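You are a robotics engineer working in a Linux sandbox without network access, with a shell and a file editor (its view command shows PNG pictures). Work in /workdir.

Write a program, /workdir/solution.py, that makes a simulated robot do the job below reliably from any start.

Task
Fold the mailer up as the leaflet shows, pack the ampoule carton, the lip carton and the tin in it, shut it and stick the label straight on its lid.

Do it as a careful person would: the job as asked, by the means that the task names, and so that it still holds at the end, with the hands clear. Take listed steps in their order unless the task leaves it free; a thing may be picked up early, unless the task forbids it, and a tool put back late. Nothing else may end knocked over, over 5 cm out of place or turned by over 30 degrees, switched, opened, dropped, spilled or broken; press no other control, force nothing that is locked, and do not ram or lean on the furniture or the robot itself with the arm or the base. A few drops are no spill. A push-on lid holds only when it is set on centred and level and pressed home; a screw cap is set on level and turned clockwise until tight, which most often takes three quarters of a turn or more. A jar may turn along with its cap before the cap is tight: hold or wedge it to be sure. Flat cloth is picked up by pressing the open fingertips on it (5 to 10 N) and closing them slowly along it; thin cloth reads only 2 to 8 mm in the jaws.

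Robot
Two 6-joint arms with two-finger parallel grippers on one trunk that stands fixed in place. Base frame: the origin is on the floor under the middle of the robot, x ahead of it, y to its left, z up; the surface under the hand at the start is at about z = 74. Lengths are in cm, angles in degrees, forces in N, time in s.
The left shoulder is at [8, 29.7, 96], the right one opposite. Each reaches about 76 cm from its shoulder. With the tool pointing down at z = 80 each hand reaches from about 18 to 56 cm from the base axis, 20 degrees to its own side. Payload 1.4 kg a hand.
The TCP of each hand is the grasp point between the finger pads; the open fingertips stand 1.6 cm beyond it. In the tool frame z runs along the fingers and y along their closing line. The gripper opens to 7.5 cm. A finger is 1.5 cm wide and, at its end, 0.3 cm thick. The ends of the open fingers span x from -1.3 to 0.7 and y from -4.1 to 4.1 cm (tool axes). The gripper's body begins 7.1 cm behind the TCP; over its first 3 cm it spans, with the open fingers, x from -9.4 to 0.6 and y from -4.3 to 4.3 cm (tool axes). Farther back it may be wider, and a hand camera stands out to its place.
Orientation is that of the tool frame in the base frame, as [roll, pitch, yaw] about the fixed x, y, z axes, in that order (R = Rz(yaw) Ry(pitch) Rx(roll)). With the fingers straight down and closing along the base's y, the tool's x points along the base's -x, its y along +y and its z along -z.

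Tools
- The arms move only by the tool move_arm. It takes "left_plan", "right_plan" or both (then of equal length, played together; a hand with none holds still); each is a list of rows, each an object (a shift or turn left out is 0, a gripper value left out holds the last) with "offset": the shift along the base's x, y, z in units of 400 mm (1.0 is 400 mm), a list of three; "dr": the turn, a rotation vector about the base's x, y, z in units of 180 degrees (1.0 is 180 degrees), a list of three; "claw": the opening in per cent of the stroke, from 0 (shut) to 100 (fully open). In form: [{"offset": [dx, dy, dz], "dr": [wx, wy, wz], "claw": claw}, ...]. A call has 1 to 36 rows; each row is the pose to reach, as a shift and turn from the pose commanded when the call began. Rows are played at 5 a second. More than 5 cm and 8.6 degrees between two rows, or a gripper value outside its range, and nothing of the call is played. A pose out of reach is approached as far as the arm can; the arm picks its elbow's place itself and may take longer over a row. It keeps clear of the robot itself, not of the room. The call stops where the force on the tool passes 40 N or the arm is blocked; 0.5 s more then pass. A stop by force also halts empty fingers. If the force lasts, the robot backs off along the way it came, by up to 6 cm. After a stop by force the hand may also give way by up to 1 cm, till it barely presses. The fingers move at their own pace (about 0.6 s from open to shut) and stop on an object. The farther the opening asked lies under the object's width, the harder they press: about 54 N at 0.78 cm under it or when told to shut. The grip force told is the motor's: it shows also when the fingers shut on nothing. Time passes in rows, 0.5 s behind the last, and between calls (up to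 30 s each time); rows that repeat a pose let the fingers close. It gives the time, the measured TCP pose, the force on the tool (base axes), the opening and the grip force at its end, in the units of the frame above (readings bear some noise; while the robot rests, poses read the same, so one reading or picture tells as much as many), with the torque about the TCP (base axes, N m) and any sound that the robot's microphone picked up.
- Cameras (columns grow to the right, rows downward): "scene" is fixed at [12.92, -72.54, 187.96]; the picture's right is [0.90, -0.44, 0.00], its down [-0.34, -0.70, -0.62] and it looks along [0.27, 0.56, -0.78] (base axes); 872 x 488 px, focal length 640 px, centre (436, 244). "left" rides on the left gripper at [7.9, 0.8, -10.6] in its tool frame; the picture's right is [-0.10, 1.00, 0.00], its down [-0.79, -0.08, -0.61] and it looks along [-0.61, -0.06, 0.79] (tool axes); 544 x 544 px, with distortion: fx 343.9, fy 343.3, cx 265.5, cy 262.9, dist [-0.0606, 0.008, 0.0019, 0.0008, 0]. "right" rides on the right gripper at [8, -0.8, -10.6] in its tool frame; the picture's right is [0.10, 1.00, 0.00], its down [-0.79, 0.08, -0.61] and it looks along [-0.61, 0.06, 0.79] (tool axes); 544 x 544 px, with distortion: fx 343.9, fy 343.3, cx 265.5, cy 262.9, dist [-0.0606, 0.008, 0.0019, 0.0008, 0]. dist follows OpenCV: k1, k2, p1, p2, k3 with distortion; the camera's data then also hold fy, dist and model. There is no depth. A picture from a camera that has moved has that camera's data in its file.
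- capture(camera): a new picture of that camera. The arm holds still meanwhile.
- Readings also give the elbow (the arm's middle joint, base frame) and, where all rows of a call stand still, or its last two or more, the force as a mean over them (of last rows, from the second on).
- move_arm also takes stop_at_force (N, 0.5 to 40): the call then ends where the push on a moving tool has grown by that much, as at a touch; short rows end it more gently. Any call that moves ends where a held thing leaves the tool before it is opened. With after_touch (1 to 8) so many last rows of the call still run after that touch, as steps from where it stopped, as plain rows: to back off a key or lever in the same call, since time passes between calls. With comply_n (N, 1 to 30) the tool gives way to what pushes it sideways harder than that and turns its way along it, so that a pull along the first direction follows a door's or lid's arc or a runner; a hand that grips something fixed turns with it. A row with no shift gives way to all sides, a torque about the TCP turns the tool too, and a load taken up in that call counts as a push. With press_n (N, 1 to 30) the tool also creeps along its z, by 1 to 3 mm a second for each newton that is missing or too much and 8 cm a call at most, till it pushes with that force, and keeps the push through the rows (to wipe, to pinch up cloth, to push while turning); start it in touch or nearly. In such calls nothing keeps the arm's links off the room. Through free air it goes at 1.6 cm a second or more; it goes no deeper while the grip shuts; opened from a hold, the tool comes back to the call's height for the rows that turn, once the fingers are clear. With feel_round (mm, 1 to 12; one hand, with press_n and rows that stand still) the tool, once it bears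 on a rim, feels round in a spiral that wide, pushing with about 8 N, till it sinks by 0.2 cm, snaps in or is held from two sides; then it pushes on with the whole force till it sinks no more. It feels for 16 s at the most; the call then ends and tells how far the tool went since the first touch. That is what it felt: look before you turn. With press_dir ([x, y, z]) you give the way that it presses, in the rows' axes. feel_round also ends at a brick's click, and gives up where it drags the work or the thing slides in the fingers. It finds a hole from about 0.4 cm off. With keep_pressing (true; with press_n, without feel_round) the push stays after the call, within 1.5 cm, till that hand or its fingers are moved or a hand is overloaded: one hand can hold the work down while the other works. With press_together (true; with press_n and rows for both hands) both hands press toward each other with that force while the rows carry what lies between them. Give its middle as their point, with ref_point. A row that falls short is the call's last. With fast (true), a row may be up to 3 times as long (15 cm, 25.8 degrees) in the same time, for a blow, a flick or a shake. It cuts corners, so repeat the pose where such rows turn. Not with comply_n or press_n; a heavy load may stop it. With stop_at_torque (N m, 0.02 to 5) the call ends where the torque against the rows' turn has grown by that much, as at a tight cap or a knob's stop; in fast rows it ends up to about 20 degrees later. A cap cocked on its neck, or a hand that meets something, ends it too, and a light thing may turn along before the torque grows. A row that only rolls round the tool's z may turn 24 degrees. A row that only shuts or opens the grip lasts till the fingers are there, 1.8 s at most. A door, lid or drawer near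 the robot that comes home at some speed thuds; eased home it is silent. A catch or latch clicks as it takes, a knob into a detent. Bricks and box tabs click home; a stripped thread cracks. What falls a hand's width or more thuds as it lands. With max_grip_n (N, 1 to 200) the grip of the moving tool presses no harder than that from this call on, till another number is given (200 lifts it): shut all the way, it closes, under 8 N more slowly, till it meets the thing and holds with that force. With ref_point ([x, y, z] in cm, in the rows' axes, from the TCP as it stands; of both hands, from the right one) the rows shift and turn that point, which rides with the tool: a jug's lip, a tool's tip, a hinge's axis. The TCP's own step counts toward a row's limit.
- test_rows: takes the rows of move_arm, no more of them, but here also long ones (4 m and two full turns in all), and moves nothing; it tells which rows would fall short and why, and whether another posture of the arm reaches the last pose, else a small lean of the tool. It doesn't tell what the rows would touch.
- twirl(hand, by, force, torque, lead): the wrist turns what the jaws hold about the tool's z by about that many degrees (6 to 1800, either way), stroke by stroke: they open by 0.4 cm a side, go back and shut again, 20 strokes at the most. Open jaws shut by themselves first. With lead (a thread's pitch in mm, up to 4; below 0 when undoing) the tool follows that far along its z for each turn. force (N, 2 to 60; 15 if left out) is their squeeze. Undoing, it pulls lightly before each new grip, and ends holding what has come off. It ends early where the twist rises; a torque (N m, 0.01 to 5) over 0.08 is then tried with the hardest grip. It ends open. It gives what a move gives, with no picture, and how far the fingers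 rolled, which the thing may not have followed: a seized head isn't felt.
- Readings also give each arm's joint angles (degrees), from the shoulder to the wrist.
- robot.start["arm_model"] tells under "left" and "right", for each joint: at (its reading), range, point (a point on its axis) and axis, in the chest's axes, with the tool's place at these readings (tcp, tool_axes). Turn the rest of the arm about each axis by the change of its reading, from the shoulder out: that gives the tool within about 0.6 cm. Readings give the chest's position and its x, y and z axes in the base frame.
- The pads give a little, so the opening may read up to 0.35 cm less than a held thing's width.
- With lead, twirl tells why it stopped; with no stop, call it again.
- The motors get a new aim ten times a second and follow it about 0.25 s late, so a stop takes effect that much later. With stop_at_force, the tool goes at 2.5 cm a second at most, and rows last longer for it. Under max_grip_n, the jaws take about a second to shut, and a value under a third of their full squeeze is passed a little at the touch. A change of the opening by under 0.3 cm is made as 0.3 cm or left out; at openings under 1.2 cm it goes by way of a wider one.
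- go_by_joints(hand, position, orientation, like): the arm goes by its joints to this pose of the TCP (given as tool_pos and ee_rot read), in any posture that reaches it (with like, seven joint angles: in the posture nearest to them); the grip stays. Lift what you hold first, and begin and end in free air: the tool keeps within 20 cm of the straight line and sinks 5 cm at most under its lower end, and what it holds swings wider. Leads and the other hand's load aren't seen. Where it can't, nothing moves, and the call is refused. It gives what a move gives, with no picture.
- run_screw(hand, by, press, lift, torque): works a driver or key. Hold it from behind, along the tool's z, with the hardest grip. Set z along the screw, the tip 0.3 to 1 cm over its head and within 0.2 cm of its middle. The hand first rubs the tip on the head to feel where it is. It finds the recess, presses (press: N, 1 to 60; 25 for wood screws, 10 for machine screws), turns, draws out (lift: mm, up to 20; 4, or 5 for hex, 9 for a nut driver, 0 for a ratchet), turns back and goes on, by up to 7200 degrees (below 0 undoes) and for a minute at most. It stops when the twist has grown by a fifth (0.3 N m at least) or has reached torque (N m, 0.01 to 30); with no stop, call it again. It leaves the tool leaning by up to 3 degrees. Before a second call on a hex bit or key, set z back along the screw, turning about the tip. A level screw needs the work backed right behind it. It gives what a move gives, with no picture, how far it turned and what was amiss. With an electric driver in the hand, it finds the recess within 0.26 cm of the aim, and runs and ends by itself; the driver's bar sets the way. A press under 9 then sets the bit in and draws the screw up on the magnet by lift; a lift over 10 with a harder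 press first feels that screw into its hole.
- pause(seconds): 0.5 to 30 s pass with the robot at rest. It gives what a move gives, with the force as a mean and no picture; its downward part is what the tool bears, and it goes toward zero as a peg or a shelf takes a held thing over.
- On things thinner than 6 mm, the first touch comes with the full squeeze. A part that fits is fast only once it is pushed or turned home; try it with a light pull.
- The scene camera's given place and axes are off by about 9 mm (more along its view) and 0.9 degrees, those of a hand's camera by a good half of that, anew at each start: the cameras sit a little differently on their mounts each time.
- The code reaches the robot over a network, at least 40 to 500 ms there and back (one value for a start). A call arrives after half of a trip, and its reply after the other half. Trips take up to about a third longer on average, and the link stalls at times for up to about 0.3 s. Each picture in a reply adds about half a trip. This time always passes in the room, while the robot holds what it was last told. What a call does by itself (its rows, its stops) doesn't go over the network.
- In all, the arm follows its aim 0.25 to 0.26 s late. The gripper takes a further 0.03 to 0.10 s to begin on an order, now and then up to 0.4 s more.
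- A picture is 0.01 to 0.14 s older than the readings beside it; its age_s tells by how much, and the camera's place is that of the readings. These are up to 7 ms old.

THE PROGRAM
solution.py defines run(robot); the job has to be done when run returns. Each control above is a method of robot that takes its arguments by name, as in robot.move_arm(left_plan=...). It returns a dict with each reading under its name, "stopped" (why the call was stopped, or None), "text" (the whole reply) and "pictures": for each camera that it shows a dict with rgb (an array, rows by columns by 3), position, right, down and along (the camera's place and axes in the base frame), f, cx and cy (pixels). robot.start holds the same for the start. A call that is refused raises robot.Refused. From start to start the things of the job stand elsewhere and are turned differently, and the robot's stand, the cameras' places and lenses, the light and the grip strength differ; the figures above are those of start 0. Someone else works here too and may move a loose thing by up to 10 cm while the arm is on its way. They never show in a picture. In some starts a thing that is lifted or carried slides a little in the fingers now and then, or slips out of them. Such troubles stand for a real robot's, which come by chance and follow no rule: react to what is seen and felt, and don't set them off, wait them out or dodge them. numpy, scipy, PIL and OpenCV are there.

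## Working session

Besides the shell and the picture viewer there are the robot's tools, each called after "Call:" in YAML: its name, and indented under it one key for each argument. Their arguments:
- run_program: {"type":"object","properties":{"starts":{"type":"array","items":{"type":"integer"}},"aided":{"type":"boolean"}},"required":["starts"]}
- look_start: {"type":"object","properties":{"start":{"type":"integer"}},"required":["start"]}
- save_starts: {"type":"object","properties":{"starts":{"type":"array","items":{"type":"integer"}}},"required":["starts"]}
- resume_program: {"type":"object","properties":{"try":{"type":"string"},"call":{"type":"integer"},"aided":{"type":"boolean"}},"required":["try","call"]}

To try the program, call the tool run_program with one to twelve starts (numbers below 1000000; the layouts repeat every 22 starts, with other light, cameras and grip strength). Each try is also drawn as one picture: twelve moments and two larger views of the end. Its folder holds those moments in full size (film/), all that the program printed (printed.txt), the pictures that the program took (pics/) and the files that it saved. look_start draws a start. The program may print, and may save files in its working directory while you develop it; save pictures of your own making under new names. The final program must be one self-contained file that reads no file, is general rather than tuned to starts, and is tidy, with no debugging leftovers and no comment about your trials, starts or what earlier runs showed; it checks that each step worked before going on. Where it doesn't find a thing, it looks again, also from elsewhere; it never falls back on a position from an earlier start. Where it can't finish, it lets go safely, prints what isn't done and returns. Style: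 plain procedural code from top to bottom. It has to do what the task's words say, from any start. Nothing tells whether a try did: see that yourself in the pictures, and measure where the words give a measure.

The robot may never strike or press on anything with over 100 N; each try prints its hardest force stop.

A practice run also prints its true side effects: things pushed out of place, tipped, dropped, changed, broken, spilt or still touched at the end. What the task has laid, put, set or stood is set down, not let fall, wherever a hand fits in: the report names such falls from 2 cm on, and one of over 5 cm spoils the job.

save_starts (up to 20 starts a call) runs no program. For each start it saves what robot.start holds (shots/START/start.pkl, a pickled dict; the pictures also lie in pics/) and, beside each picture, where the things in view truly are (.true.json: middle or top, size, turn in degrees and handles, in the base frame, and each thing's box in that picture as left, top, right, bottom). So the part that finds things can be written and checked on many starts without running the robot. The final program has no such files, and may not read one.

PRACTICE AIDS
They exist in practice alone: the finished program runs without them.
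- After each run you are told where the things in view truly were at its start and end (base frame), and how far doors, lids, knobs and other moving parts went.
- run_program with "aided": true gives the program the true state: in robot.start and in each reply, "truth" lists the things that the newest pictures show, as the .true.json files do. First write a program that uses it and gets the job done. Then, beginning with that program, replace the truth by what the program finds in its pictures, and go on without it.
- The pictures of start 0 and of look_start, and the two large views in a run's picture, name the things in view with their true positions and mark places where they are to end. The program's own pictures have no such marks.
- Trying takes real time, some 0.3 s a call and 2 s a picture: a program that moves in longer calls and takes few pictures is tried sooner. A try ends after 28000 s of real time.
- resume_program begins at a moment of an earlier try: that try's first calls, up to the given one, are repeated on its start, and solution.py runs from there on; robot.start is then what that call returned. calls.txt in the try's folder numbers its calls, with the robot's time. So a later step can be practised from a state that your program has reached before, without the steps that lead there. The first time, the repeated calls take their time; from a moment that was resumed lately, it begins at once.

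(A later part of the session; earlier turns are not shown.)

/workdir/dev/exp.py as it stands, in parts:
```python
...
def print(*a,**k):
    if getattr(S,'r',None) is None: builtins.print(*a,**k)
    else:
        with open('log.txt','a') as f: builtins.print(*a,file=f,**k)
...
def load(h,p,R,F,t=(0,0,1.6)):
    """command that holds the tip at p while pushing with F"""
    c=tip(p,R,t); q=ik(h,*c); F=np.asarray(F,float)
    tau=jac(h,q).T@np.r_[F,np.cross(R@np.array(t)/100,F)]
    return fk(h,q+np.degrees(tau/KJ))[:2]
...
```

Call:
run_program:
  starts: [1]
  aided: true

```text
start 1: the program ran to its end; ended at 94 s after 38 calls; force stops 0; side effects: gift is still touched; picture: runs/014_start1/film.png
truly, at the start (base frame, cm): mailer middle [40.7, -3.7, 74.1], turned -99.0 degrees; ampoule carton middle [54.5, 28.5, 75.2], turned -88.0 degrees; mailer inside top [41.1, -3.8, 74.3], turned -99.0 degrees; lip carton middle [36.5, 28.5, 75.2], turned -88.0 degrees; tin middle [43.8, 28.5, 75.2], turned -90.0 degrees; label middle [47.0, -42.6, 81.5], turned -90.0 degrees; label feeder middle [51.3, -42.6, 77.7], turned -90.0 degrees; mailer right inner wall middle [37.5, -24.7, 74.1], turned to 0.0 degrees (shut 90.0, open 0.0); mailer right wall top middle [38.1, -21.0, 74.1], turned to 0.0 degrees (shut 90.0, open 0.0); goods tray middle [47.0, 28.5, 74.6], turned -90.0 degrees; mailer right outer wall middle [38.7, -17.3, 74.1], turned to -0.0 degrees (shut 90.0, open 0.0); mailer right front ear middle [30.0, -14.8, 74.1], turned to -0.0 degrees (shut 90.0, open 0.0); mailer right back ear middle [47.6, -17.4, 74.1], turned to 0.0 degrees (shut 90.0, open 0.0); mailer left inner wall middle [43.9, 17.2, 74.1], turned to 0.0 degrees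 (shut 90.0, open 0.0); mailer left front ear middle [33.8, 10.0, 74.1], turned to -0.0 degrees (shut 90.0, open 0.0); mailer left wall top middle [43.4, 13.6, 74.1], turned to 0.0 degrees (shut 90.0, open 0.0)
truly, at the end (base frame, cm): mailer middle [40.8, -3.5, 74.1], turned -99.0 degrees; ampoule carton middle [54.5, 28.5, 75.2], turned -88.0 degrees; mailer inside top [41.2, -3.6, 74.3], turned -99.0 degrees; lip carton middle [36.5, 28.5, 75.2], turned -88.0 degrees; tin middle [43.8, 28.5, 75.2], turned -90.0 degrees; label middle [47.0, -42.6, 81.5], turned -90.0 degrees; mailer left outer wall middle [42.9, 10.1, 74.2], turned to 0.1 degrees (shut 90.0, open 0.0); mailer front wall middle [31.8, -2.1, 74.2], turned to 0.1 degrees (shut 90.0, open 0.0); mailer left front ear middle [33.9, 10.2, 74.2], turned to 0.0 degrees (shut 90.0, open 0.0); mailer back wall middle [49.7, -4.9, 74.1], turned to 0.0 degrees (shut 90.0, open 0.0); mailer left back ear middle [51.5, 7.5, 74.2], turned to 0.0 degrees (shut 90.0, open 0.0); mailer left wall top middle [43.4, 13.8, 74.2], turned to -0.0 degrees (shut 90.0, open 0.0); mailer right inner wall middle [37.5, -24.4, 74.2], turned to 0.2 degrees (shut 90.0, open 0.0); mailer right wall top middle [38.1, -20.8, 74.2], turned to 0.1 degrees (shut 90.0, open 0.0); mailer left inner wall middle [44.0, 17.4, 74.2], turned to -0.0 degrees (shut 90.0, open 0.0); mailer right outer wall middle [38.6, -17.1, 74.1], turned to -0.0 degrees (shut 90.0, open 0.0)
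truly, parts that move: mailer right inner wall turns from 90 (shut) to 0 (open) degrees: 0 at the start, 0 to 0.2 on the way, 0.2 at the end; mailer right wall top turns from 90 (shut) to 0 (open) degrees: 0 at the start, 0 to 0.1 on the way, 0.1 at the end; mailer right outer wall turns from 90 (shut) to 0 (open) degrees: -0 at the start, -0 to -0 on the way, -0 at the end; mailer right front ear turns from 90 (shut) to 0 (open) degrees: -0 at the start, -0 to 9.6 on the way, 0 at the end; mailer right back ear turns from 90 (shut) to 0 (open) degrees: 0 at the start, 0 to 0 on the way, 0 at the end; mailer left inner wall turns from 90 (shut) to 0 (open) degrees: 0 at the start, 0 to 0 on the way, -0 at the end; mailer left front ear turns from 90 (shut) to 0 (open) degrees: -0 at the start, -0 to -0 on the way, 0 at the end; mailer left wall top turns from 90 (shut) to 0 (open) degrees: 0 at the start, 0 to 0 on the way, -0 at the end
```

```bash
cd /workdir; R=$(ls -d runs/* | tail -1); cat $R/log.txt | cut -c1-300 | sed 's/err \[[^]]*\]//; s/gap [0-9.]*//'
```

```text
over l tip [-5.59 -8.41  3.06]  F [0.12 0.53 1.8 ]  | [40.7, -3.7, 74.1] -99.0 t0 
hold l tip [-5.87 -8.66  0.3 ]  F [ 0.18  0.13 13.6 ]  | [40.7, -3.7, 74.1] -99.0 t0 
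over r tip [15.9  -8.11  3.58]  F [0.05 1.63 1.9 ]  | [40.7, -3.7, 74.2] -99.0 t0 
  cap right [40.7, -3.7, 74.2] -99.0 t0 
touch r tip [16.11 -8.43 -0.02]  F [1.51 0.04 6.1 ]  | [40.7, -3.7, 74.2] -99.0 t0 
push r tip [14.61 -8.43  0.11]  F [ 7.1  -2.62  1.  ]  | [40.7, -3.7, 74.2] -99.0 t0 
lift0 r tip [14.49 -8.46  0.18]  F [ 7.81 -0.08  0.5 ]  | [40.7, -3.7, 74.2] -99.0 t0 
lift10 r tip [14.47 -8.45  1.03]  F [ 4.79  0.45 -2.2 ]  | [40.7, -3.7, 74.2] -99.0 t0 rfe:10
lift20 r tip [13.28 -8.07  2.22]  F [ 1.12  0.58 -2.4 ]  | [40.7, -3.7, 74.2] -99.0 t0 
lift30 r tip [13.22 -8.47  2.95]  F [ 0.67 -0.4  -2.2 ]  | [40.7, -3.7, 74.2] -99.0 t0 
lift40 r tip [13.17 -8.71  3.51]  F [ 0.31  1.26 -2.4 ]  | [40.7, -3.7, 74.2] -99.0 t0 
release r tip [16.76 -8.32  3.85]  F [-2.15  2.7  -0.9 ]  | [40.7, -3.7, 74.2] -99.0 t0 
release r tip [16.77 -8.25  1.2 ]  F [-1.13  0.12  1.8 ]  | [40.7, -3.7, 74.2] -99.0 t0 
fold r tip [12.36 -8.45  2.08]  F [ 1.38 -2.31  0.9 ]  | [40.7, -3.7, 74.2] -99.0 t0 
release r tip [15.01 -8.27  1.65]  F [-1.81  2.45 -1.9 ]  | [40.7, -3.7, 74.2] -99.0 t0 
fold r tip [10.21 -8.63  2.96]  F [ 1.64 -0.75 -0.4 ]  | [40.7, -3.7, 74.2] -99.0 t0 
release r tip [15.02 -8.55  1.84]  F [-1.42  3.22 -2.  ]  | [40.7, -3.7, 74.2] -99.0 t0 
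fold r tip [ 8.11 -8.56  3.26]  F [ 2.3  -2.37  0.7 ]  | [40.7, -3.7, 74.2] -99.0 t0 
release r tip [15.1  -8.66  1.71]  F [-3.05  2.66 -1.7 ]  | [40.7, -3.7, 74.2] -99.0 t0 
fold r tip [ 6.74 -8.65  2.12]  F [ 3.22 -2.43  0.5 ]  | [40.7, -3.7, 74.2] -99.0 t0 
release r tip [14.96 -8.32  1.62]  F [-2.31  2.47 -1.9 ]  | [40.7, -3.7, 74.2] -99.0 t0 
later [40.7, -3.7, 74.2] -99.0 t0 
  cap right [40.7, -3.7, 74.2] -99.0 t0 
over l tip [-5.67 -0.06  3.47]  F [-3.54 -7.04  0.4 ]  | [40.7, -3.7, 74.2] -99.0 t0 
hold l tip [-5.72 -0.25  0.26]  F [-1.78 -4.74 13.5 ]  | [40.7, -3.7, 74.1] -99.0 t0 
over r tip [25.06  0.48  3.56]  F [1.14 0.48 1.5 ]  | [40.7, -3.7, 74.1] -99.0 t0 
  cap right [40.7, -3.7, 74.1] -99.0 t0 
touch r tip [25.33  0.1  -0.07]  F [ 0.69 -1.81  4.6 ]  | [40.7, -3.7, 74.1] -99.0 t0 
push r tip [24.01  0.08 -0.  ]  F [5.44 0.15 1.4 ]  | [40.7, -3.7, 74.1] -99.0 t0 
lift0 r tip [23.9   0.08  0.06]  F [ 7.38 -2.48  0.7 ]  | [40.7, -3.6, 74.1] -99.0 t0 
lift10 r tip [21.82 -0.23  2.94]  F [ 1.18  1.5  -1.7 ]  | [40.8, -3.5, 74.1] -99.0 t0 
lift20 r tip [21.47 -0.29  4.99]  F [ 1.09  0.17 -2.3 ]  | [40.8, -3.5, 74.1] -99.0 t0 
lift30 r tip [21.32 -0.12  7.06]  F [ 1.35  0.42 -2.3 ]  | [40.8, -3.5, 74.1] -99.0 t0 
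lift40 r tip [20.33 -0.3   8.93]  F [ 1.57 -1.57 -1.9 ]  | [40.8, -3.5, 74.1] -99.0 t0 
  cap right [40.8, -3.5, 74.1] -99.0 t0 
  cap left [40.8, -3.5, 74.1] -99.0 t0 
release r tip [25.69  0.18  9.79]  F [ 0.14  2.96 -0.9 ]  | [40.8, -3.5, 74.1] -99.0 t0 
  cap right [40.8, -3.5, 74.1] -99.0 t0 
```

```bash
cd /workdir && ls dev runs && cat dev/base.py dev/kin.py dev/exp.py
```

```text
dev:
base.py
coll0.py
exp.py
kin.py
probes.py
sheet.py

runs:
003_start1
004_start1
005_start1
006_start1
007_start1
008_start1
009_start1
010_start1
011_start1
012_start1
013_start1
014_start1
import numpy as np, cv2, pickle, time
from scipy.spatial.transform import Rotation as Rot, Slerp
np.set_printoptions(precision=2, suppress=True, linewidth=160)
def rpy(e): return Rot.from_euler('xyz', e, degrees=True).as_matrix()
def rv(v): return Rot.from_rotvec(np.asarray(v,float), degrees=True).as_matrix()
def unit(v): v=np.asarray(v,float); return v/np.linalg.norm(v)
def frame(z,x):
    z=unit(z); x=np.asarray(x,float); x=unit(x-z*(x@z)); return np.column_stack([x,np.cross(z,x),z])
class S: pass
def init(robot):
    S.r=robot; S.last=robot.start; S.cmd={}; S.log=[]
    for h in ('left','right'): S.cmd[h]=meas(h)
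def meas(h): return np.array(S.last[h+'_tool_pos'],float), rpy(S.last[h+'_ee_rot'])
def steps(a,b,cm,deg):
    return max(1,int(np.ceil(max(np.linalg.norm(b[0]-a[0])/cm, np.degrees(Rot.from_matrix(b[1]@a[1].T).magnitude())/deg))))
def lerp(a,b,t):
    return a[0]+(b[0]-a[0])*t, Rot.from_rotvec(Rot.from_matrix(b[1]@a[1].T).as_rotvec()*t).as_matrix()@a[1]
def row(h,p,claw=None):
    c=S.cmd[h]
    r={'offset':[float(x) for x in (p[0]-c[0])/40],'dr':[float(x) for x in Rot.from_matrix(p[1]@c[1].T).as_rotvec()/np.pi]}
    if claw is not None: r['claw']=float(claw)
    return r
def go(h,p=None,R=None,claw=None,cm=4,deg=8,hold=1,**kw):
    a=S.cmd[h]; b=(a[0] if p is None else np.array(p,float), a[1] if R is None else R)
    n=steps(a,b,cm,deg); P=[lerp(a,b,(i+1)/n) for i in range(n)]+[b]*hold
    for k in range(0,len(P),36):
        t=time.time()
        S.last=S.r.move_arm(**{h+'_plan':[row(h,q,claw) for q in P[k:k+36]]},**kw)
        S.cmd[h]=P[k:k+36][-1]
        if S.last['stopped']:
            print('STOP',S.last['stopped']); S.cmd[h]=meas(h); break
    m=meas(h)
    print(h,'t',S.last['time_s'],'cmd',b[0],'err',m[0]-b[0],Rot.from_matrix(m[1]@b[1].T).as_rotvec(degrees=True),'F',S.last[h+'_ft_force'],'gap',S.last[h+'_finger_gap'],'q',S.last[h+'_joint angles'],list(S.last.get('pictures',{})))
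    return S.last
LIMITS = np.array([[-148, 173], [-88, 118], [2, 175], [-88, 88], [2, 178], [-118, 118]], float)
SIDE = {'left': 1, 'right': -1}
DOWN = np.diag([-1.0, 1.0, -1.0])
def ik(h, p, R):
    s = SIDE[h]
    w = np.asarray(p, float) - 16.63 * R[:, 2] - 4.4 * R[:, 0] - [6, 30 * s, 96]
    a = np.degrees(np.arctan2(w[1], w[0]))
    M = rv([0, 0, -a]) @ R @ DOWN
    pitch, roll, spin = Rot.from_matrix(M).as_euler('YXZ', degrees=True)
    x = np.hypot(w[0], w[1]) - 2 + 7.4 * np.sin(np.radians(pitch))
    z = w[2] + 7.4 * np.cos(np.radians(pitch))
    fore = np.hypot(24.5, 6)
    c = (x * x + z * z - 26.4 ** 2 - fore ** 2) / (2 * 26.4 * fore)
    if abs(c) > 1:
        return None
    bend = np.arccos(c)
    q2 = np.degrees(np.arctan2(x, z) - np.arctan2(fore * np.sin(bend), 26.4 + fore * c))
    q3 = np.degrees(bend + np.arctan2(6, 24.5))
    return np.array([-s * a, q2, q3, pitch - q2 - q3 + 180, 90 + s * roll, s * spin])
def margin(h, p, R):
    q = ik(h, p, R)
    if q is None: return -99.0
    return float(min(np.min(q - LIMITS[:, 0]), np.min(LIMITS[:, 1] - q), q[2] - 20))
def fk(h, q):
    s = SIDE[h]
    R = rv([0, 0, -s * q[0]]); p = np.array([6, 30 * s, 96.0]) + R @ [2, 0, 0]; J = [p]
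    R = R @ rv([0, q[1], 0]); p = p + R @ [0, 0, 26.4]; J.append(p)
    R = R @ rv([0, q[2] - 90, 0]); p = p + R @ [24.5, 0, 6]; J.append(p)
    R = R @ rv([0, q[3] - 90, 0]); p = p + R @ [0, 0, -7.4]; J.append(p)
    R = R @ rv([s * (q[4] - 90), 0, 0]) @ rv([0, 0, s * q[5]]) @ DOWN
    return p + R @ [4.4, 0, 16.63], R, J
def jac(h, q):
    p, R, _ = fk(h, q); J = np.zeros((6, 6))
    for j in range(6):
        d = np.zeros(6); d[j] = 0.01
        p1, R1, _ = fk(h, q + d)
        J[:3, j] = (p1 - p) / 100 / np.radians(0.01); J[3:, j] = Rot.from_matrix(R1 @ R.T).as_rotvec() / np.radians(0.01)
    return J
T={}
def note(r=None):
    for t in (r or S.last).get('truth') or []: T[t['name']]=t
def angles(r=None):
    r=r or S.last; note(r)
    d={t['name'].replace('mailer ',''):t for t in r.get('truth') or []}
    m=d.get('mailer',{})
    return f"{m.get('centre')} {m.get('yaw')} t{m.get('tilt')} "+' '.join(''.join(w[0] if w not in('wing',) else 'W' for w in n.split())+':%.0f'%t['now'] for n,t in sorted(d.items()) if 'now' in t and abs(t['now'])>0.6)
def box():
    m=T['mailer']; S.B=rv([0,0,m['yaw']]); S.o=np.array([m['centre'][0],m['centre'][1],74.0])
def P(u,v,z): return S.o+S.B@[u,v,z]
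def Dv(u,v,z): return S.B@np.array([u,v,z],float)
def tip(p,R,t=(0,0,1.6)): return np.asarray(p)-R@np.array(t,float),R
def play(plans,cm=4,deg=8,hold=1,tag='',t=None,**kw):
    """plans: hand -> list of (p,R[,claw]); waypoints are shared between hands"""
    rows={h:[] for h in plans}; cur={h:S.cmd[h] for h in plans}
    for i in range(len(next(iter(plans.values())))):
        n=max(steps(cur[h],plans[h][i],cm,deg) for h in plans)
        for h in plans:
            w=plans[h][i]
            rows[h]+=[lerp(cur[h],w,(k+1)/n)+(w[2] if len(w)>2 else None,) for k in range(n)]; cur[h]=w[:2]
    for h in plans:
        rows[h]+=[rows[h][-1]]*hold
        m=min(margin(h,r[0],r[1]) for r in rows[h])
        if m<1: print('MARGIN',tag,h,m,[ik(h,r[0],r[1]) for r in rows[h] if margin(h,r[0],r[1])==m][:1]); raise SystemExit
    if S.r is None:
        for h in plans: S.cmd[h]=rows[h][-1][:2]
        return
    N=len(next(iter(rows.values())))
    for k in range(0,N,36):
        S.last=S.r.move_arm(**{h+'_plan':[row(h,q[:2],q[2]) for q in rows[h][k:k+36]] for h in plans},**kw)
        for h in plans: S.cmd[h]=rows[h][k:k+36][-1][:2]
        S.log.append((tag,dict(S.cmd),{k:v for k,v in S.last.items() if k!='pictures'})); pickle.dump(S.log,open('calls.pkl','wb'))
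        if S.last['stopped']:
            print('STOP',S.last['stopped'])
            for h in plans: S.cmd[h]=meas(h)
            break
    for h in plans:
        m=meas(h); tt=np.array(t if t is not None else (0,0,1.6))
        print(tag,h[0],'tip',S.B.T@(m[0]+m[1]@tt-S.o),'err',S.B.T@(m[0]+m[1]@tt-S.cmd[h][0]-S.cmd[h][1]@tt),'F',S.B.T@S.last[h+'_ft_force'],'gap',S.last[h+'_finger_gap'],'|',angles())
    extra=[l for l in S.last['text'].split('\n') if not l.startswith(('left_','right_','left joints allow','right joints allow','time_s','chest','truth','stops so'))]
    if extra: print('   TEXT',extra)
def cap(c):
    if S.r is None: return
    r=S.r.capture(camera=c); print('  cap',c,angles(r)); return r
def dry(run,start):
    import json
    class R: pass
    r=R(); r.start=pickle.load(open(f'/workdir/shots/{start}/start.pkl','rb'))
    r.start['truth']=sum((json.load(open(f'/workdir/shots/{start}/pics/000_{c}.true.json'))['things'] for c in ('scene','left','right')),[])
    global init
    i0=init
    def init(x): i0(x); S.r=None
    run(r); print('dry ok')
import builtins
def print(*a,**k):
    if getattr(S,'r',None) is None: builtins.print(*a,**k)
    else:
        with open('log.txt','a') as f: builtins.print(*a,file=f,**k)
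KJ=np.array([80,80,80,10,10,10.])
def load(h,p,R,F,t=(0,0,1.6)):
    """command that holds the tip at p while pushing with F"""
    c=tip(p,R,t); q=ik(h,*c); F=np.asarray(F,float)
    tau=jac(h,q).T@np.r_[F,np.cross(R@np.array(t)/100,F)]
    return fk(h,q+np.degrees(tau/KJ))[:2]
def where(h,t=(0,0,1.6)):
    if S.r is None: return np.array([25.3,0,0.2])
    m=meas(h); return S.B.T@(m[0]+m[1]@np.array(t)-S.o)
```

```bash
cd /workdir && tail -n 80 solution.py && cat runs/014_start1/log.txt | head -80; cat dev/coll0.py dev/sheet.py
```

```text
        rows[h]+=[rows[h][-1]]*hold
        m=min(margin(h,r[0],r[1]) for r in rows[h])
        if m<1: print('MARGIN',tag,h,m,[ik(h,r[0],r[1]) for r in rows[h] if margin(h,r[0],r[1])==m][:1]); raise SystemExit
    if S.r is None:
        for h in plans: S.cmd[h]=rows[h][-1][:2]
        return
    N=len(next(iter(rows.values())))
    for k in range(0,N,36):
        S.last=S.r.move_arm(**{h+'_plan':[row(h,q[:2],q[2]) for q in rows[h][k:k+36]] for h in plans},**kw)
        for h in plans: S.cmd[h]=rows[h][k:k+36][-1][:2]
        S.log.append((tag,dict(S.cmd),{k:v for k,v in S.last.items() if k!='pictures'})); pickle.dump(S.log,open('calls.pkl','wb'))
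        if S.last['stopped']:
            print('STOP',S.last['stopped'])
            for h in plans: S.cmd[h]=meas(h)
            break
    for h in plans:
        m=meas(h); tt=np.array(t if t is not None else (0,0,1.6))
        print(tag,h[0],'tip',S.B.T@(m[0]+m[1]@tt-S.o),'err',S.B.T@(m[0]+m[1]@tt-S.cmd[h][0]-S.cmd[h][1]@tt),'F',S.B.T@S.last[h+'_ft_force'],'gap',S.last[h+'_finger_gap'],'|',angles())
    extra=[l for l in S.last['text'].split('\n') if not l.startswith(('left_','right_','left joints allow','right joints allow','time_s','chest','truth','stops so'))]
    if extra: print('   TEXT',extra)
def cap(c):
    if S.r is None: return
    r=S.r.capture(camera=c); print('  cap',c,angles(r)); return r
def dry(run,start):
    import json
    class R: pass
    r=R(); r.start=pickle.load(open(f'/workdir/shots/{start}/start.pkl','rb'))
    r.start['truth']=sum((json.load(open(f'/workdir/shots/{start}/pics/000_{c}.true.json'))['things'] for c in ('scene','left','right')),[])
    global init
    i0=init
    def init(x): i0(x); S.r=None
    run(r); print('dry ok')
import builtins
def print(*a,**k):
    if getattr(S,'r',None) is None: builtins.print(*a,**k)
    else:
        with open('log.txt','a') as f: builtins.print(*a,file=f,**k)
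KJ=np.array([80,80,80,10,10,10.])
def load(h,p,R,F,t=(0,0,1.6)):
    """command that holds the tip at p while pushing with F"""
    c=tip(p,R,t); q=ik(h,*c); F=np.asarray(F,float)
    tau=jac(h,q).T@np.r_[F,np.cross(R@np.array(t)/100,F)]
    return fk(h,q+np.degrees(tau/KJ))[:2]
def where(h,t=(0,0,1.6)):
    if S.r is None: return np.array([25.3,0,0.2])
    m=meas(h); return S.B.T@(m[0]+m[1]@np.array(t)-S.o)
def run(robot):
    init(robot); note(); box()
    Rh=rv([0,0,-50])@DOWN; h='right'
    def Rt(th): return frame(Dv(-np.sin(np.radians(th)),0,-np.cos(np.radians(th))),Dv(0,-1,0))
    def lift(ue,v,hinge,tilt):
        Rl=Rt(tilt); s=np.sign(Rl[:,1]@Dv(1,0,0)); t=(0,-s*0.3,1.6); L=ue-hinge
        play({h:[tip(P(ue+2,v,14),Rl,t)+(0,),tip(P(ue+0.8,v,3),Rl,t)]},tag='over',t=t)
        cap(h)
        play({h:[tip(P(ue+0.8,v,0.3),Rl,t),load(h,P(ue+0.8,v,0.0),Rl,[0,0,-6],t)]},tag='touch',hold=2,t=t,cm=0.6)
        z0=where(h,t)[2]
        play({h:[load(h,P(ue+0.8,v,z0),Rl,[0,0,-2.5],t),load(h,P(ue,v,z0),Rl,Dv(-3,0,-2.5),t),load(h,P(ue,v,z0),Rl,Dv(-7,0,-2.5),t)]},tag='push',hold=2,t=t,cm=0.4)
        e=where(h,t)[0]
        W=[]
        for a,F in ((0,7),(10,6),(20,4),(30,2.5),(40,1.5)):
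            c,sn=np.cos(np.radians(a)),np.sin(np.radians(a))
            play({h:[load(h,P(e-L+L*c,v,z0+L*sn+0.7*(a>0)),Rl,Dv(-F*c,0,-F*sn),t)]},tag='lift%d'%a,hold=1,t=t,cm=0.4)
        return t
    play({'left':[tip(P(-8,-8.5,14),Rh)+(0,),tip(P(-6,-8.5,2.5),Rh)]},tag='over')
    play({'left':[tip(P(-6,-8.5,0.7),Rh),load('left',P(-6,-8.5,0.7),Rh,[0,0,-16])]},tag='hold',cm=0.6)
    t=lift(15,-8.5,10,10)
    play({h:[tip(P(17,-8.5,4),Rt(10),t)]},tag='release',t=t,cm=1)
    play({h:[tip(P(17,-8.5,1),Rt(10),t)]},tag='release',t=t,cm=1)
    for u,z in ((12,2),(10,3),(8,3),(6.5,2)):
        play({h:[tip(P(u,-8.5,z),Rt(20),t)]},tag='fold',t=t,cm=1,hold=2)
        play({h:[tip(P(15,-8.5,2),Rt(20),t)]},tag='release',t=t,cm=1.5,hold=2)
    if S.r: S.last=robot.pause(seconds=20); print('later',angles())
    cap(h)
    play({'left':[tip(P(-6,-8.5,3),Rh),tip(P(-6,0,3),Rh)]},tag='over',cm=1)
    play({'left':[tip(P(-6,0,0.7),Rh),load('left',P(-6,0,0.7),Rh,[0,0,-16])]},tag='hold',cm=0.6)
    t=lift(24.4,0,10.4,10)
    cap(h); cap('left')
    play({h:[tip(P(26,0,10),Rt(10),t)]},tag='release',t=t,cm=1)
    cap(h)
if __name__=='__main__': dry(run,1)
over l tip [-5.59 -8.41  3.06] err [0.41 0.09 0.56] F [0.12 0.53 1.8 ] gap 0.0 | [40.7, -3.7, 74.1] -99.0 t0 
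hold l tip [-5.87 -8.66  0.3 ] err [0.75 0.9  3.01] F [ 0.18  0.13 13.6 ] gap 0.0 | [40.7, -3.7, 74.1] -99.0 t0 
over r tip [15.9  -8.11  3.58] err [0.1  0.39 0.58] F [0.05 1.63 1.9 ] gap 0.0 | [40.7, -3.7, 74.2] -99.0 t0 
  cap right [40.7, -3.7, 74.2] -99.0 t0 
touch r tip [16.11 -8.43 -0.02] err [-0.42  0.33  0.7 ] F [1.51 0.04 6.1 ] gap 0.0 | [40.7, -3.7, 74.2] -99.0 t0 
push r tip [14.61 -8.43  0.11] err [ 2.85 -1.19 -0.64] F [ 7.1  -2.62  1.  ] gap 0.0 | [40.7, -3.7, 74.2] -99.0 t0 
lift0 r tip [14.49 -8.46  0.18] err [ 3.47 -1.34 -0.96] F [ 7.81 -0.08  0.5 ] gap 0.0 | [40.7, -3.7, 74.2] -99.0 t0 
lift10 r tip [14.47 -8.45  1.03] err [ 2.82 -1.05 -1.3 ] F [ 4.79  0.45 -2.2 ] gap 0.0 | [40.7, -3.7, 74.2] -99.0 t0 rfe:10
lift20 r tip [13.28 -8.07  2.22] err [ 0.73 -0.24 -0.53] F [ 1.12  0.58 -2.4 ] gap 0.0 | [40.7, -3.7, 74.2] -99.0 t0 
lift30 r tip [13.22 -8.47  2.95] err [ 0.24 -0.34 -0.36] F [ 0.67 -0.4  -2.2 ] gap 0.0 | [40.7, -3.7, 74.2] -99.0 t0 
lift40 r tip [13.17 -8.71  3.51] err [ 0.2 -0.4 -0.4] F [ 0.31  1.26 -2.4 ] gap 0.0 | [40.7, -3.7, 74.2] -99.0 t0 
release r tip [16.76 -8.32  3.85] err [-0.24  0.18 -0.15] F [-2.15  2.7  -0.9 ] gap 0.0 | [40.7, -3.7, 74.2] -99.0 t0 
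release r tip [16.77 -8.25  1.2 ] err [-0.23  0.25  0.2 ] F [-1.13  0.12  1.8 ] gap 0.0 | [40.7, -3.7, 74.2] -99.0 t0 
fold r tip [12.36 -8.45  2.08] err [0.36 0.05 0.08] F [ 1.38 -2.31  0.9 ] gap 0.0 | [40.7, -3.7, 74.2] -99.0 t0 
release r tip [15.01 -8.27  1.65] err [ 0.01  0.23 -0.35] F [-1.81  2.45 -1.9 ] gap 0.0 | [40.7, -3.7, 74.2] -99.0 t0 
fold r tip [10.21 -8.63  2.96] err [ 0.21 -0.13 -0.04] F [ 1.64 -0.75 -0.4 ] gap 0.0 | [40.7, -3.7, 74.2] -99.0 t0 
release r tip [15.02 -8.55  1.84] err [ 0.02 -0.05 -0.16] F [-1.42  3.22 -2.  ] gap 0.0 | [40.7, -3.7, 74.2] -99.0 t0 
fold r tip [ 8.11 -8.56  3.26] err [ 0.11 -0.06  0.26] F [ 2.3  -2.37  0.7 ] gap 0.0 | [40.7, -3.7, 74.2] -99.0 t0 
release r tip [15.1  -8.66  1.71] err [ 0.1  -0.16 -0.29] F [-3.05  2.66 -1.7 ] gap 0.0 | [40.7, -3.7, 74.2] -99.0 t0 
fold r tip [ 6.74 -8.65  2.12] err [ 0.24 -0.15  0.12] F [ 3.22 -2.43  0.5 ] gap 0.0 | [40.7, -3.7, 74.2] -99.0 t0 
release r tip [14.96 -8.32  1.62] err [-0.04  0.18 -0.38] F [-2.31  2.47 -1.9 ] gap 0.0 | [40.7, -3.7, 74.2] -99.0 t0 
later [40.7, -3.7, 74.2] -99.0 t0 
  cap right [40.7, -3.7, 74.2] -99.0 t0 
over l tip [-5.67 -0.06  3.47] err [ 0.33 -0.06  0.47] F [-3.54 -7.04  0.4 ] gap 0.0 | [40.7, -3.7, 74.2] -99.0 t0 
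hold l tip [-5.72 -0.25  0.26] err [0.89 1.31 4.3 ] F [-1.78 -4.74 13.5 ] gap 0.0 | [40.7, -3.7, 74.1] -99.0 t0 
over r tip [25.06  0.48  3.56] err [-0.14  0.48  0.56] F [1.14 0.48 1.5 ] gap 0.0 | [40.7, -3.7, 74.1] -99.0 t0 
  cap right [40.7, -3.7, 74.1] -99.0 t0 
touch r tip [25.33  0.1  -0.07] err [-0.32  0.38  0.86] F [ 0.69 -1.81  4.6 ] gap 0.0 | [40.7, -3.7, 74.1] -99.0 t0 
push r tip [24.01  0.08 -0.  ] err [ 2.58  0.02 -0.22] F [5.44 0.15 1.4 ] gap 0.0 | [40.7, -3.7, 74.1] -99.0 t0 
lift0 r tip [23.9   0.08  0.06] err [ 3.06 -0.13 -0.59] F [ 7.38 -2.48  0.7 ] gap 0.0 | [40.7, -3.6, 74.1] -99.0 t0 
lift10 r tip [21.82 -0.23  2.94] err [ 0.62 -0.37 -0.53] F [ 1.18  1.5  -1.7 ] gap 0.0 | [40.8, -3.5, 74.1] -99.0 t0 
lift20 r tip [21.47 -0.29  4.99] err [-0.08 -0.38 -0.54] F [ 1.09  0.17 -2.3 ] gap 0.0 | [40.8, -3.5, 74.1] -99.0 t0 
lift30 r tip [21.32 -0.12  7.06] err [ 0.09 -0.18 -0.54] F [ 1.35  0.42 -2.3 ] gap 0.0 | [40.8, -3.5, 74.1] -99.0 t0 
lift40 r tip [20.33 -0.3   8.93] err [ 0.06 -0.33 -0.63] F [ 1.57 -1.57 -1.9 ] gap 0.0 | [40.8, -3.5, 74.1] -99.0 t0 
  cap right [40.8, -3.5, 74.1] -99.0 t0 
  cap left [40.8, -3.5, 74.1] -99.0 t0 
release r tip [25.69  0.18  9.79] err [-0.31  0.18 -0.21] F [ 0.14  2.96 -0.9 ] gap 0.0 | [40.8, -3.5, 74.1] -99.0 t0 
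  cap right [40.8, -3.5, 74.1] -99.0 t0 
def frames(h,q):
    s=SIDE[h]
    R=rv([0,0,-s*q[0]]); p=np.array([6,30*s,96.0])+R@[2,0,0]
    R=R@rv([0,q[1],0]); F=[(p,R)]; p=p+R@[0,0,26.4]
    R=R@rv([0,q[2]-90,0]); F.append((p,R)); p=p+R@[24.5,0,6]
    R=R@rv([0,q[3]-90,0]); p=p+R@[0,0,-7.4]; F.append((p,R))
    R=R@rv([s*(q[4]-90),0,0])@rv([0,0,s*q[5]])@DOWN; F.append((p+R@[4.4,0,16.63],R))
    return F
CAPS0=[(0,[0,0,0],[0,0,26.4],4),(1,[0,0,0],[4,0,6],4.5),(1,[4,0,6],[24.5,0,6],3.2),(2,[0,0,7.4],[5,0,5],3.5),(2,[5,0,0],[7.5,0,0],3.3),
 (3,[-4.4,0,-17],[-4.4,0,-11],3.3),(3,[-8,-3,-8.6],[-8,3,-8.6],1.8),(3,[-1,-3,-8.6],[-1,3,-8.6],1.8),(3,[0,0,-10.6],[8,0,-10.6],1.6),(3,[0,0,1],[-0.5,0,-7],1),(3,[0,0,1],[-6,0,-7],1)]
def pts0(h,q):
    F=frames(h,q); P=[];Rr=[]
    for k,a,b,r in CAPS0:
        for t in np.linspace(0,1,5): P.append(F[k][0]+F[k][1]@(np.array(a)*(1-t)+np.array(b)*t)); Rr.append(r)
    return np.array(P),np.array(Rr)
def gap0(ql,qr):
    a,ra=pts0('left',ql); b,rb=pts0('right',qr)
    D=np.linalg.norm(a[:,None]-b[None],axis=2)-ra[:,None]-rb[None]; i,j=np.unravel_index(D.argmin(),D.shape)
    return D[i,j],unit(b[j]-a[i])
import sys, cv2, numpy as np, os
# usage: sheet.py out cols scale files...   (hand pictures are turned upright)
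out,cols,sc=sys.argv[1],int(sys.argv[2]),float(sys.argv[3]); ims=[]
for f in sys.argv[4:]:
    im=cv2.imread(f)
    if im.shape[0]==im.shape[1] and '/pics/' in f: im=im[::-1,::-1].copy()
    im=cv2.resize(im,None,fx=sc,fy=sc,interpolation=cv2.INTER_AREA if sc<1 else cv2.INTER_CUBIC)
    cv2.putText(im,os.path.basename(f)[:-4],(4,14),0,0.5,(0,255,255),1); ims.append(im)
rows=[]
for k in range(0,len(ims),cols):
    g=ims[k:k+cols]; H=max(i.shape[0] for i in g)
    rows.append(np.hstack([np.pad(i,((0,H-i.shape[0]),(0,0),(0,0))) for i in g]))
W=max(r.shape[1] for r in rows)
cv2.imwrite(out,np.vstack([np.pad(r,((0,0),(0,W-r.shape[1]),(0,0))) for r in rows]))
```

View /workdir/start0/pics/000_scene.png

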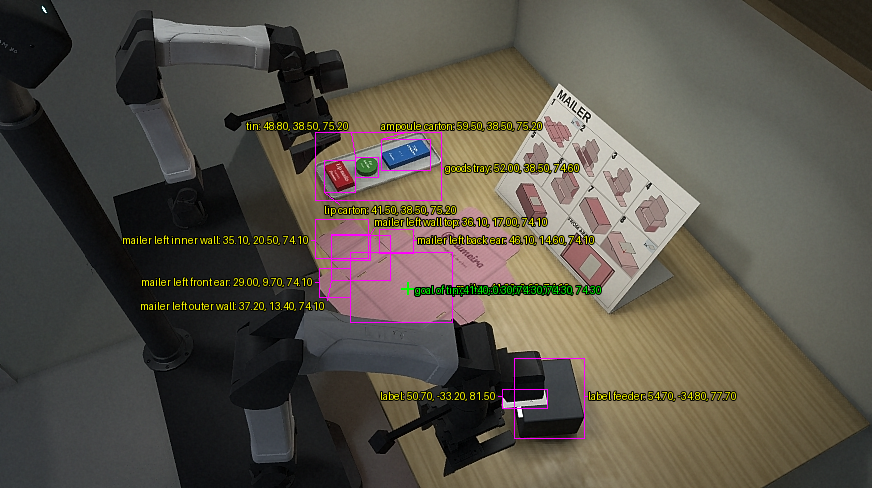

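View /workdir/runs/014_start1/film.png

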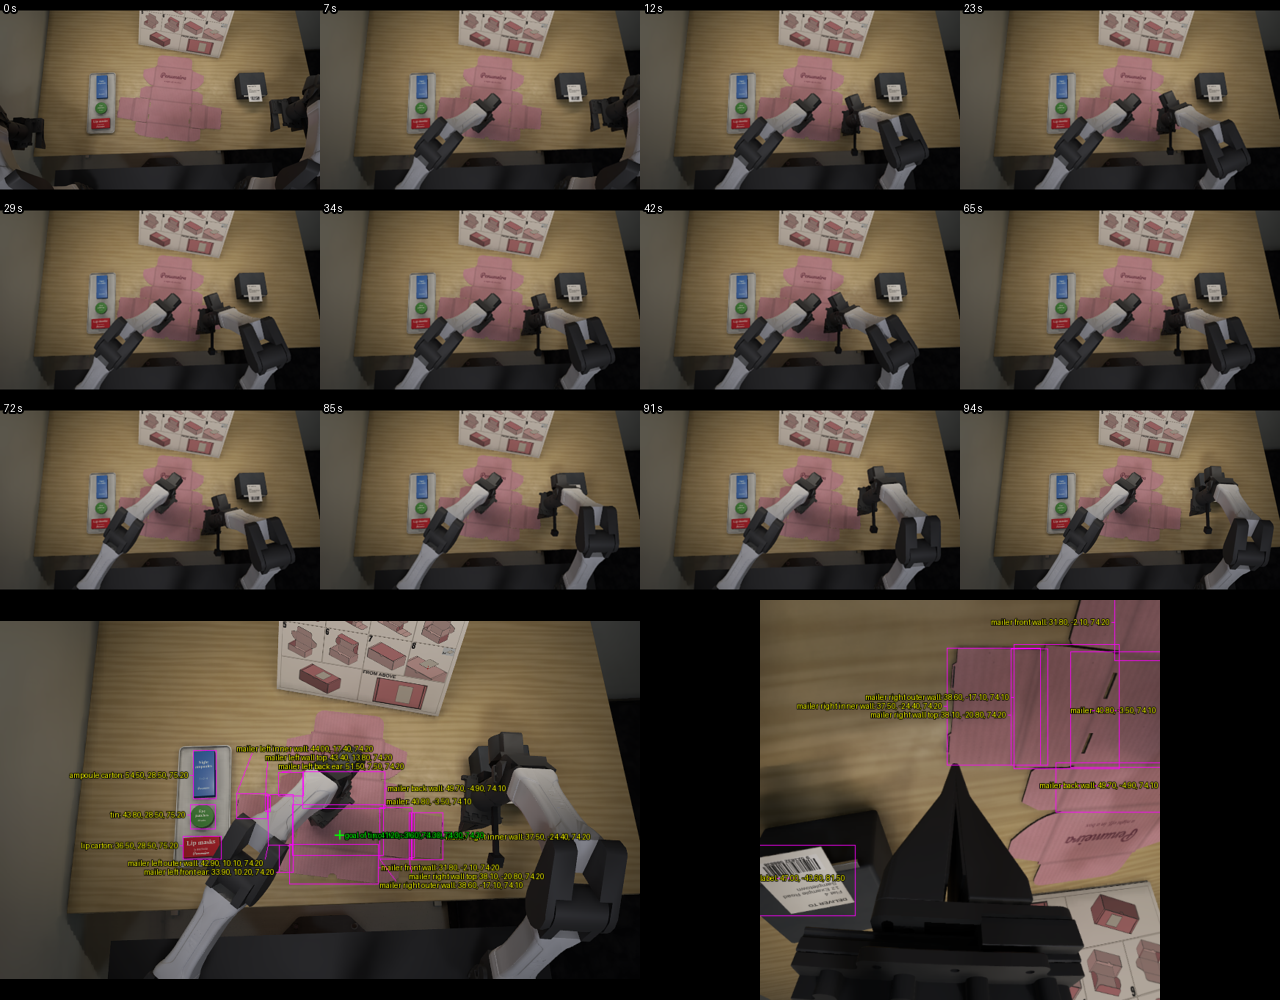

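```bash
cd /workdir && ls v | head -50; cat shots/1/pics/000_scene.true.json | python3 -c "
import json,sys
d=json.load(sys.stdin)
for t in d['things']: print(t)
"
```

```text
a.png
b.png
leaf.png
sc0.png
sc12.png
sc18.png
sc6.png
{'name': 'mailer', 'centre': [40.7, -3.7, 74.1], 'size': [20.6, 11.3, 0.3], 'yaw': -99.0, 'tilt': 0, 'foot_top_z': [74.0, 74.3], 'box': [399, 241, 523, 319]}
{'name': 'ampoule carton', 'centre': [54.5, 28.5, 75.2], 'size': [5.2, 11.5, 1.6], 'yaw': -88.0, 'tilt': 0, 'foot_top_z': [74.4, 76.0], 'box': [263, 176, 294, 242]}
{'name': 'mailer inside', 'top': [41.1, -3.8, 74.3], 'size': [16.2, 8.6], 'yaw': -99.0}
{'name': 'lip carton', 'centre': [36.5, 28.5, 75.2], 'size': [8.5, 4.6, 1.6], 'yaw': -88.0, 'tilt': 0, 'foot_top_z': [74.4, 76.0], 'box': [249, 293, 301, 324]}
{'name': 'tin', 'centre': [43.8, 28.5, 75.2], 'size': [5.6, 5.6, 1.7], 'yaw': -90.0, 'tilt': 0, 'foot_top_z': [74.4, 76.1], 'box': [259, 250, 293, 283]}
{'name': 'label', 'centre': [47.0, -42.6, 81.5], 'size': [6.0, 8.0, 0.0], 'yaw': -90.0, 'tilt': 0, 'foot_top_z': [81.4, 81.6], 'box': [673, 202, 715, 249]}
{'name': 'label feeder', 'centre': [51.3, -42.6, 77.7], 'size': [12.0, 11.8, 7.5], 'yaw': -90.0, 'tilt': 0, 'foot_top_z': [74.0, 81.5], 'box': [638, 169, 729, 243]}
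{'name': 'mailer right inner wall', 'centre': [37.5, -24.7, 74.1], 'handles': [[37.1, -27.2, 74.1]], 'moves': 'turns', 'axis': [-0.99, 0.15, 0.0], 'pivot': [38.0, -21.3, 74.1], 'now': 0.0, 'shut_open': [90.0, 0.0], 'box': [562, 261, 604, 324]}
{'name': 'mailer right wall top', 'centre': [38.1, -21.0, 74.1], 'moves': 'turns', 'axis': [-0.99, 0.15, 0.0], 'pivot': [38.1, -20.7, 74.1], 'now': 0.0, 'shut_open': [90.0, 0.0], 'box': [558, 261, 565, 322]}
{'name': 'goods tray', 'centre': [47.0, 28.5, 74.6], 'size': [13.0, 30.0, 1.3], 'yaw': -90.0, 'tilt': 0, 'foot_top_z': [74.0, 75.3], 'box': [236, 169, 316, 336]}
{'name': 'mailer right outer wall', 'centre': [38.7, -17.3, 74.1], 'moves': 'turns', 'axis': [-0.99, 0.15, 0.0], 'pivot': [39.2, -13.9, 74.1], 'now': -0.0, 'shut_open': [90.0, 0.0], 'box': [518, 254, 562, 324]}
{'name': 'mailer right front ear', 'centre': [30.0, -14.8, 74.1], 'handles': [[30.1, -16.7, 74.1]], 'moves': 'turns', 'axis': [-0.99, 0.15, 0.0], 'pivot': [30.2, -12.2, 74.1], 'now': -0.0, 'shut_open': [90.0, 0.0], 'box': [513, 320, 546, 357]}
{'name': 'mailer right back ear', 'centre': [47.6, -17.4, 74.1], 'handles': [[47.0, -19.3, 74.1]], 'moves': 'turns', 'axis': [-0.99, 0.15, 0.0], 'pivot': [48.2, -15.0, 74.1], 'now': 0.0, 'shut_open': [90.0, 0.0], 'box': [521, 219, 553, 256]}
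{'name': 'mailer left inner wall', 'centre': [43.9, 17.2, 74.1], 'handles': [[44.3, 19.7, 74.1]], 'moves': 'turns', 'axis': [0.99, -0.15, 0.0], 'pivot': [43.4, 13.9, 74.1], 'now': 0.0, 'shut_open': [90.0, 0.0], 'box': [318, 236, 365, 298]}
{'name': 'mailer left front ear', 'centre': [33.8, 10.0, 74.1], 'handles': [[34.5, 11.8, 74.1]], 'moves': 'turns', 'axis': [0.99, -0.15, 0.0], 'pivot': [33.2, 7.5, 74.1], 'now': -0.0, 'shut_open': [90.0, 0.0], 'box': [367, 303, 401, 342]}
{'name': 'mailer left wall top', 'centre': [43.4, 13.6, 74.1], 'moves': 'turns', 'axis': [0.99, -0.15, 0.0], 'pivot': [43.3, 13.2, 74.1], 'now': 0.0, 'shut_open': [90.0, 0.0], 'box': [356, 238, 369, 298]}
```

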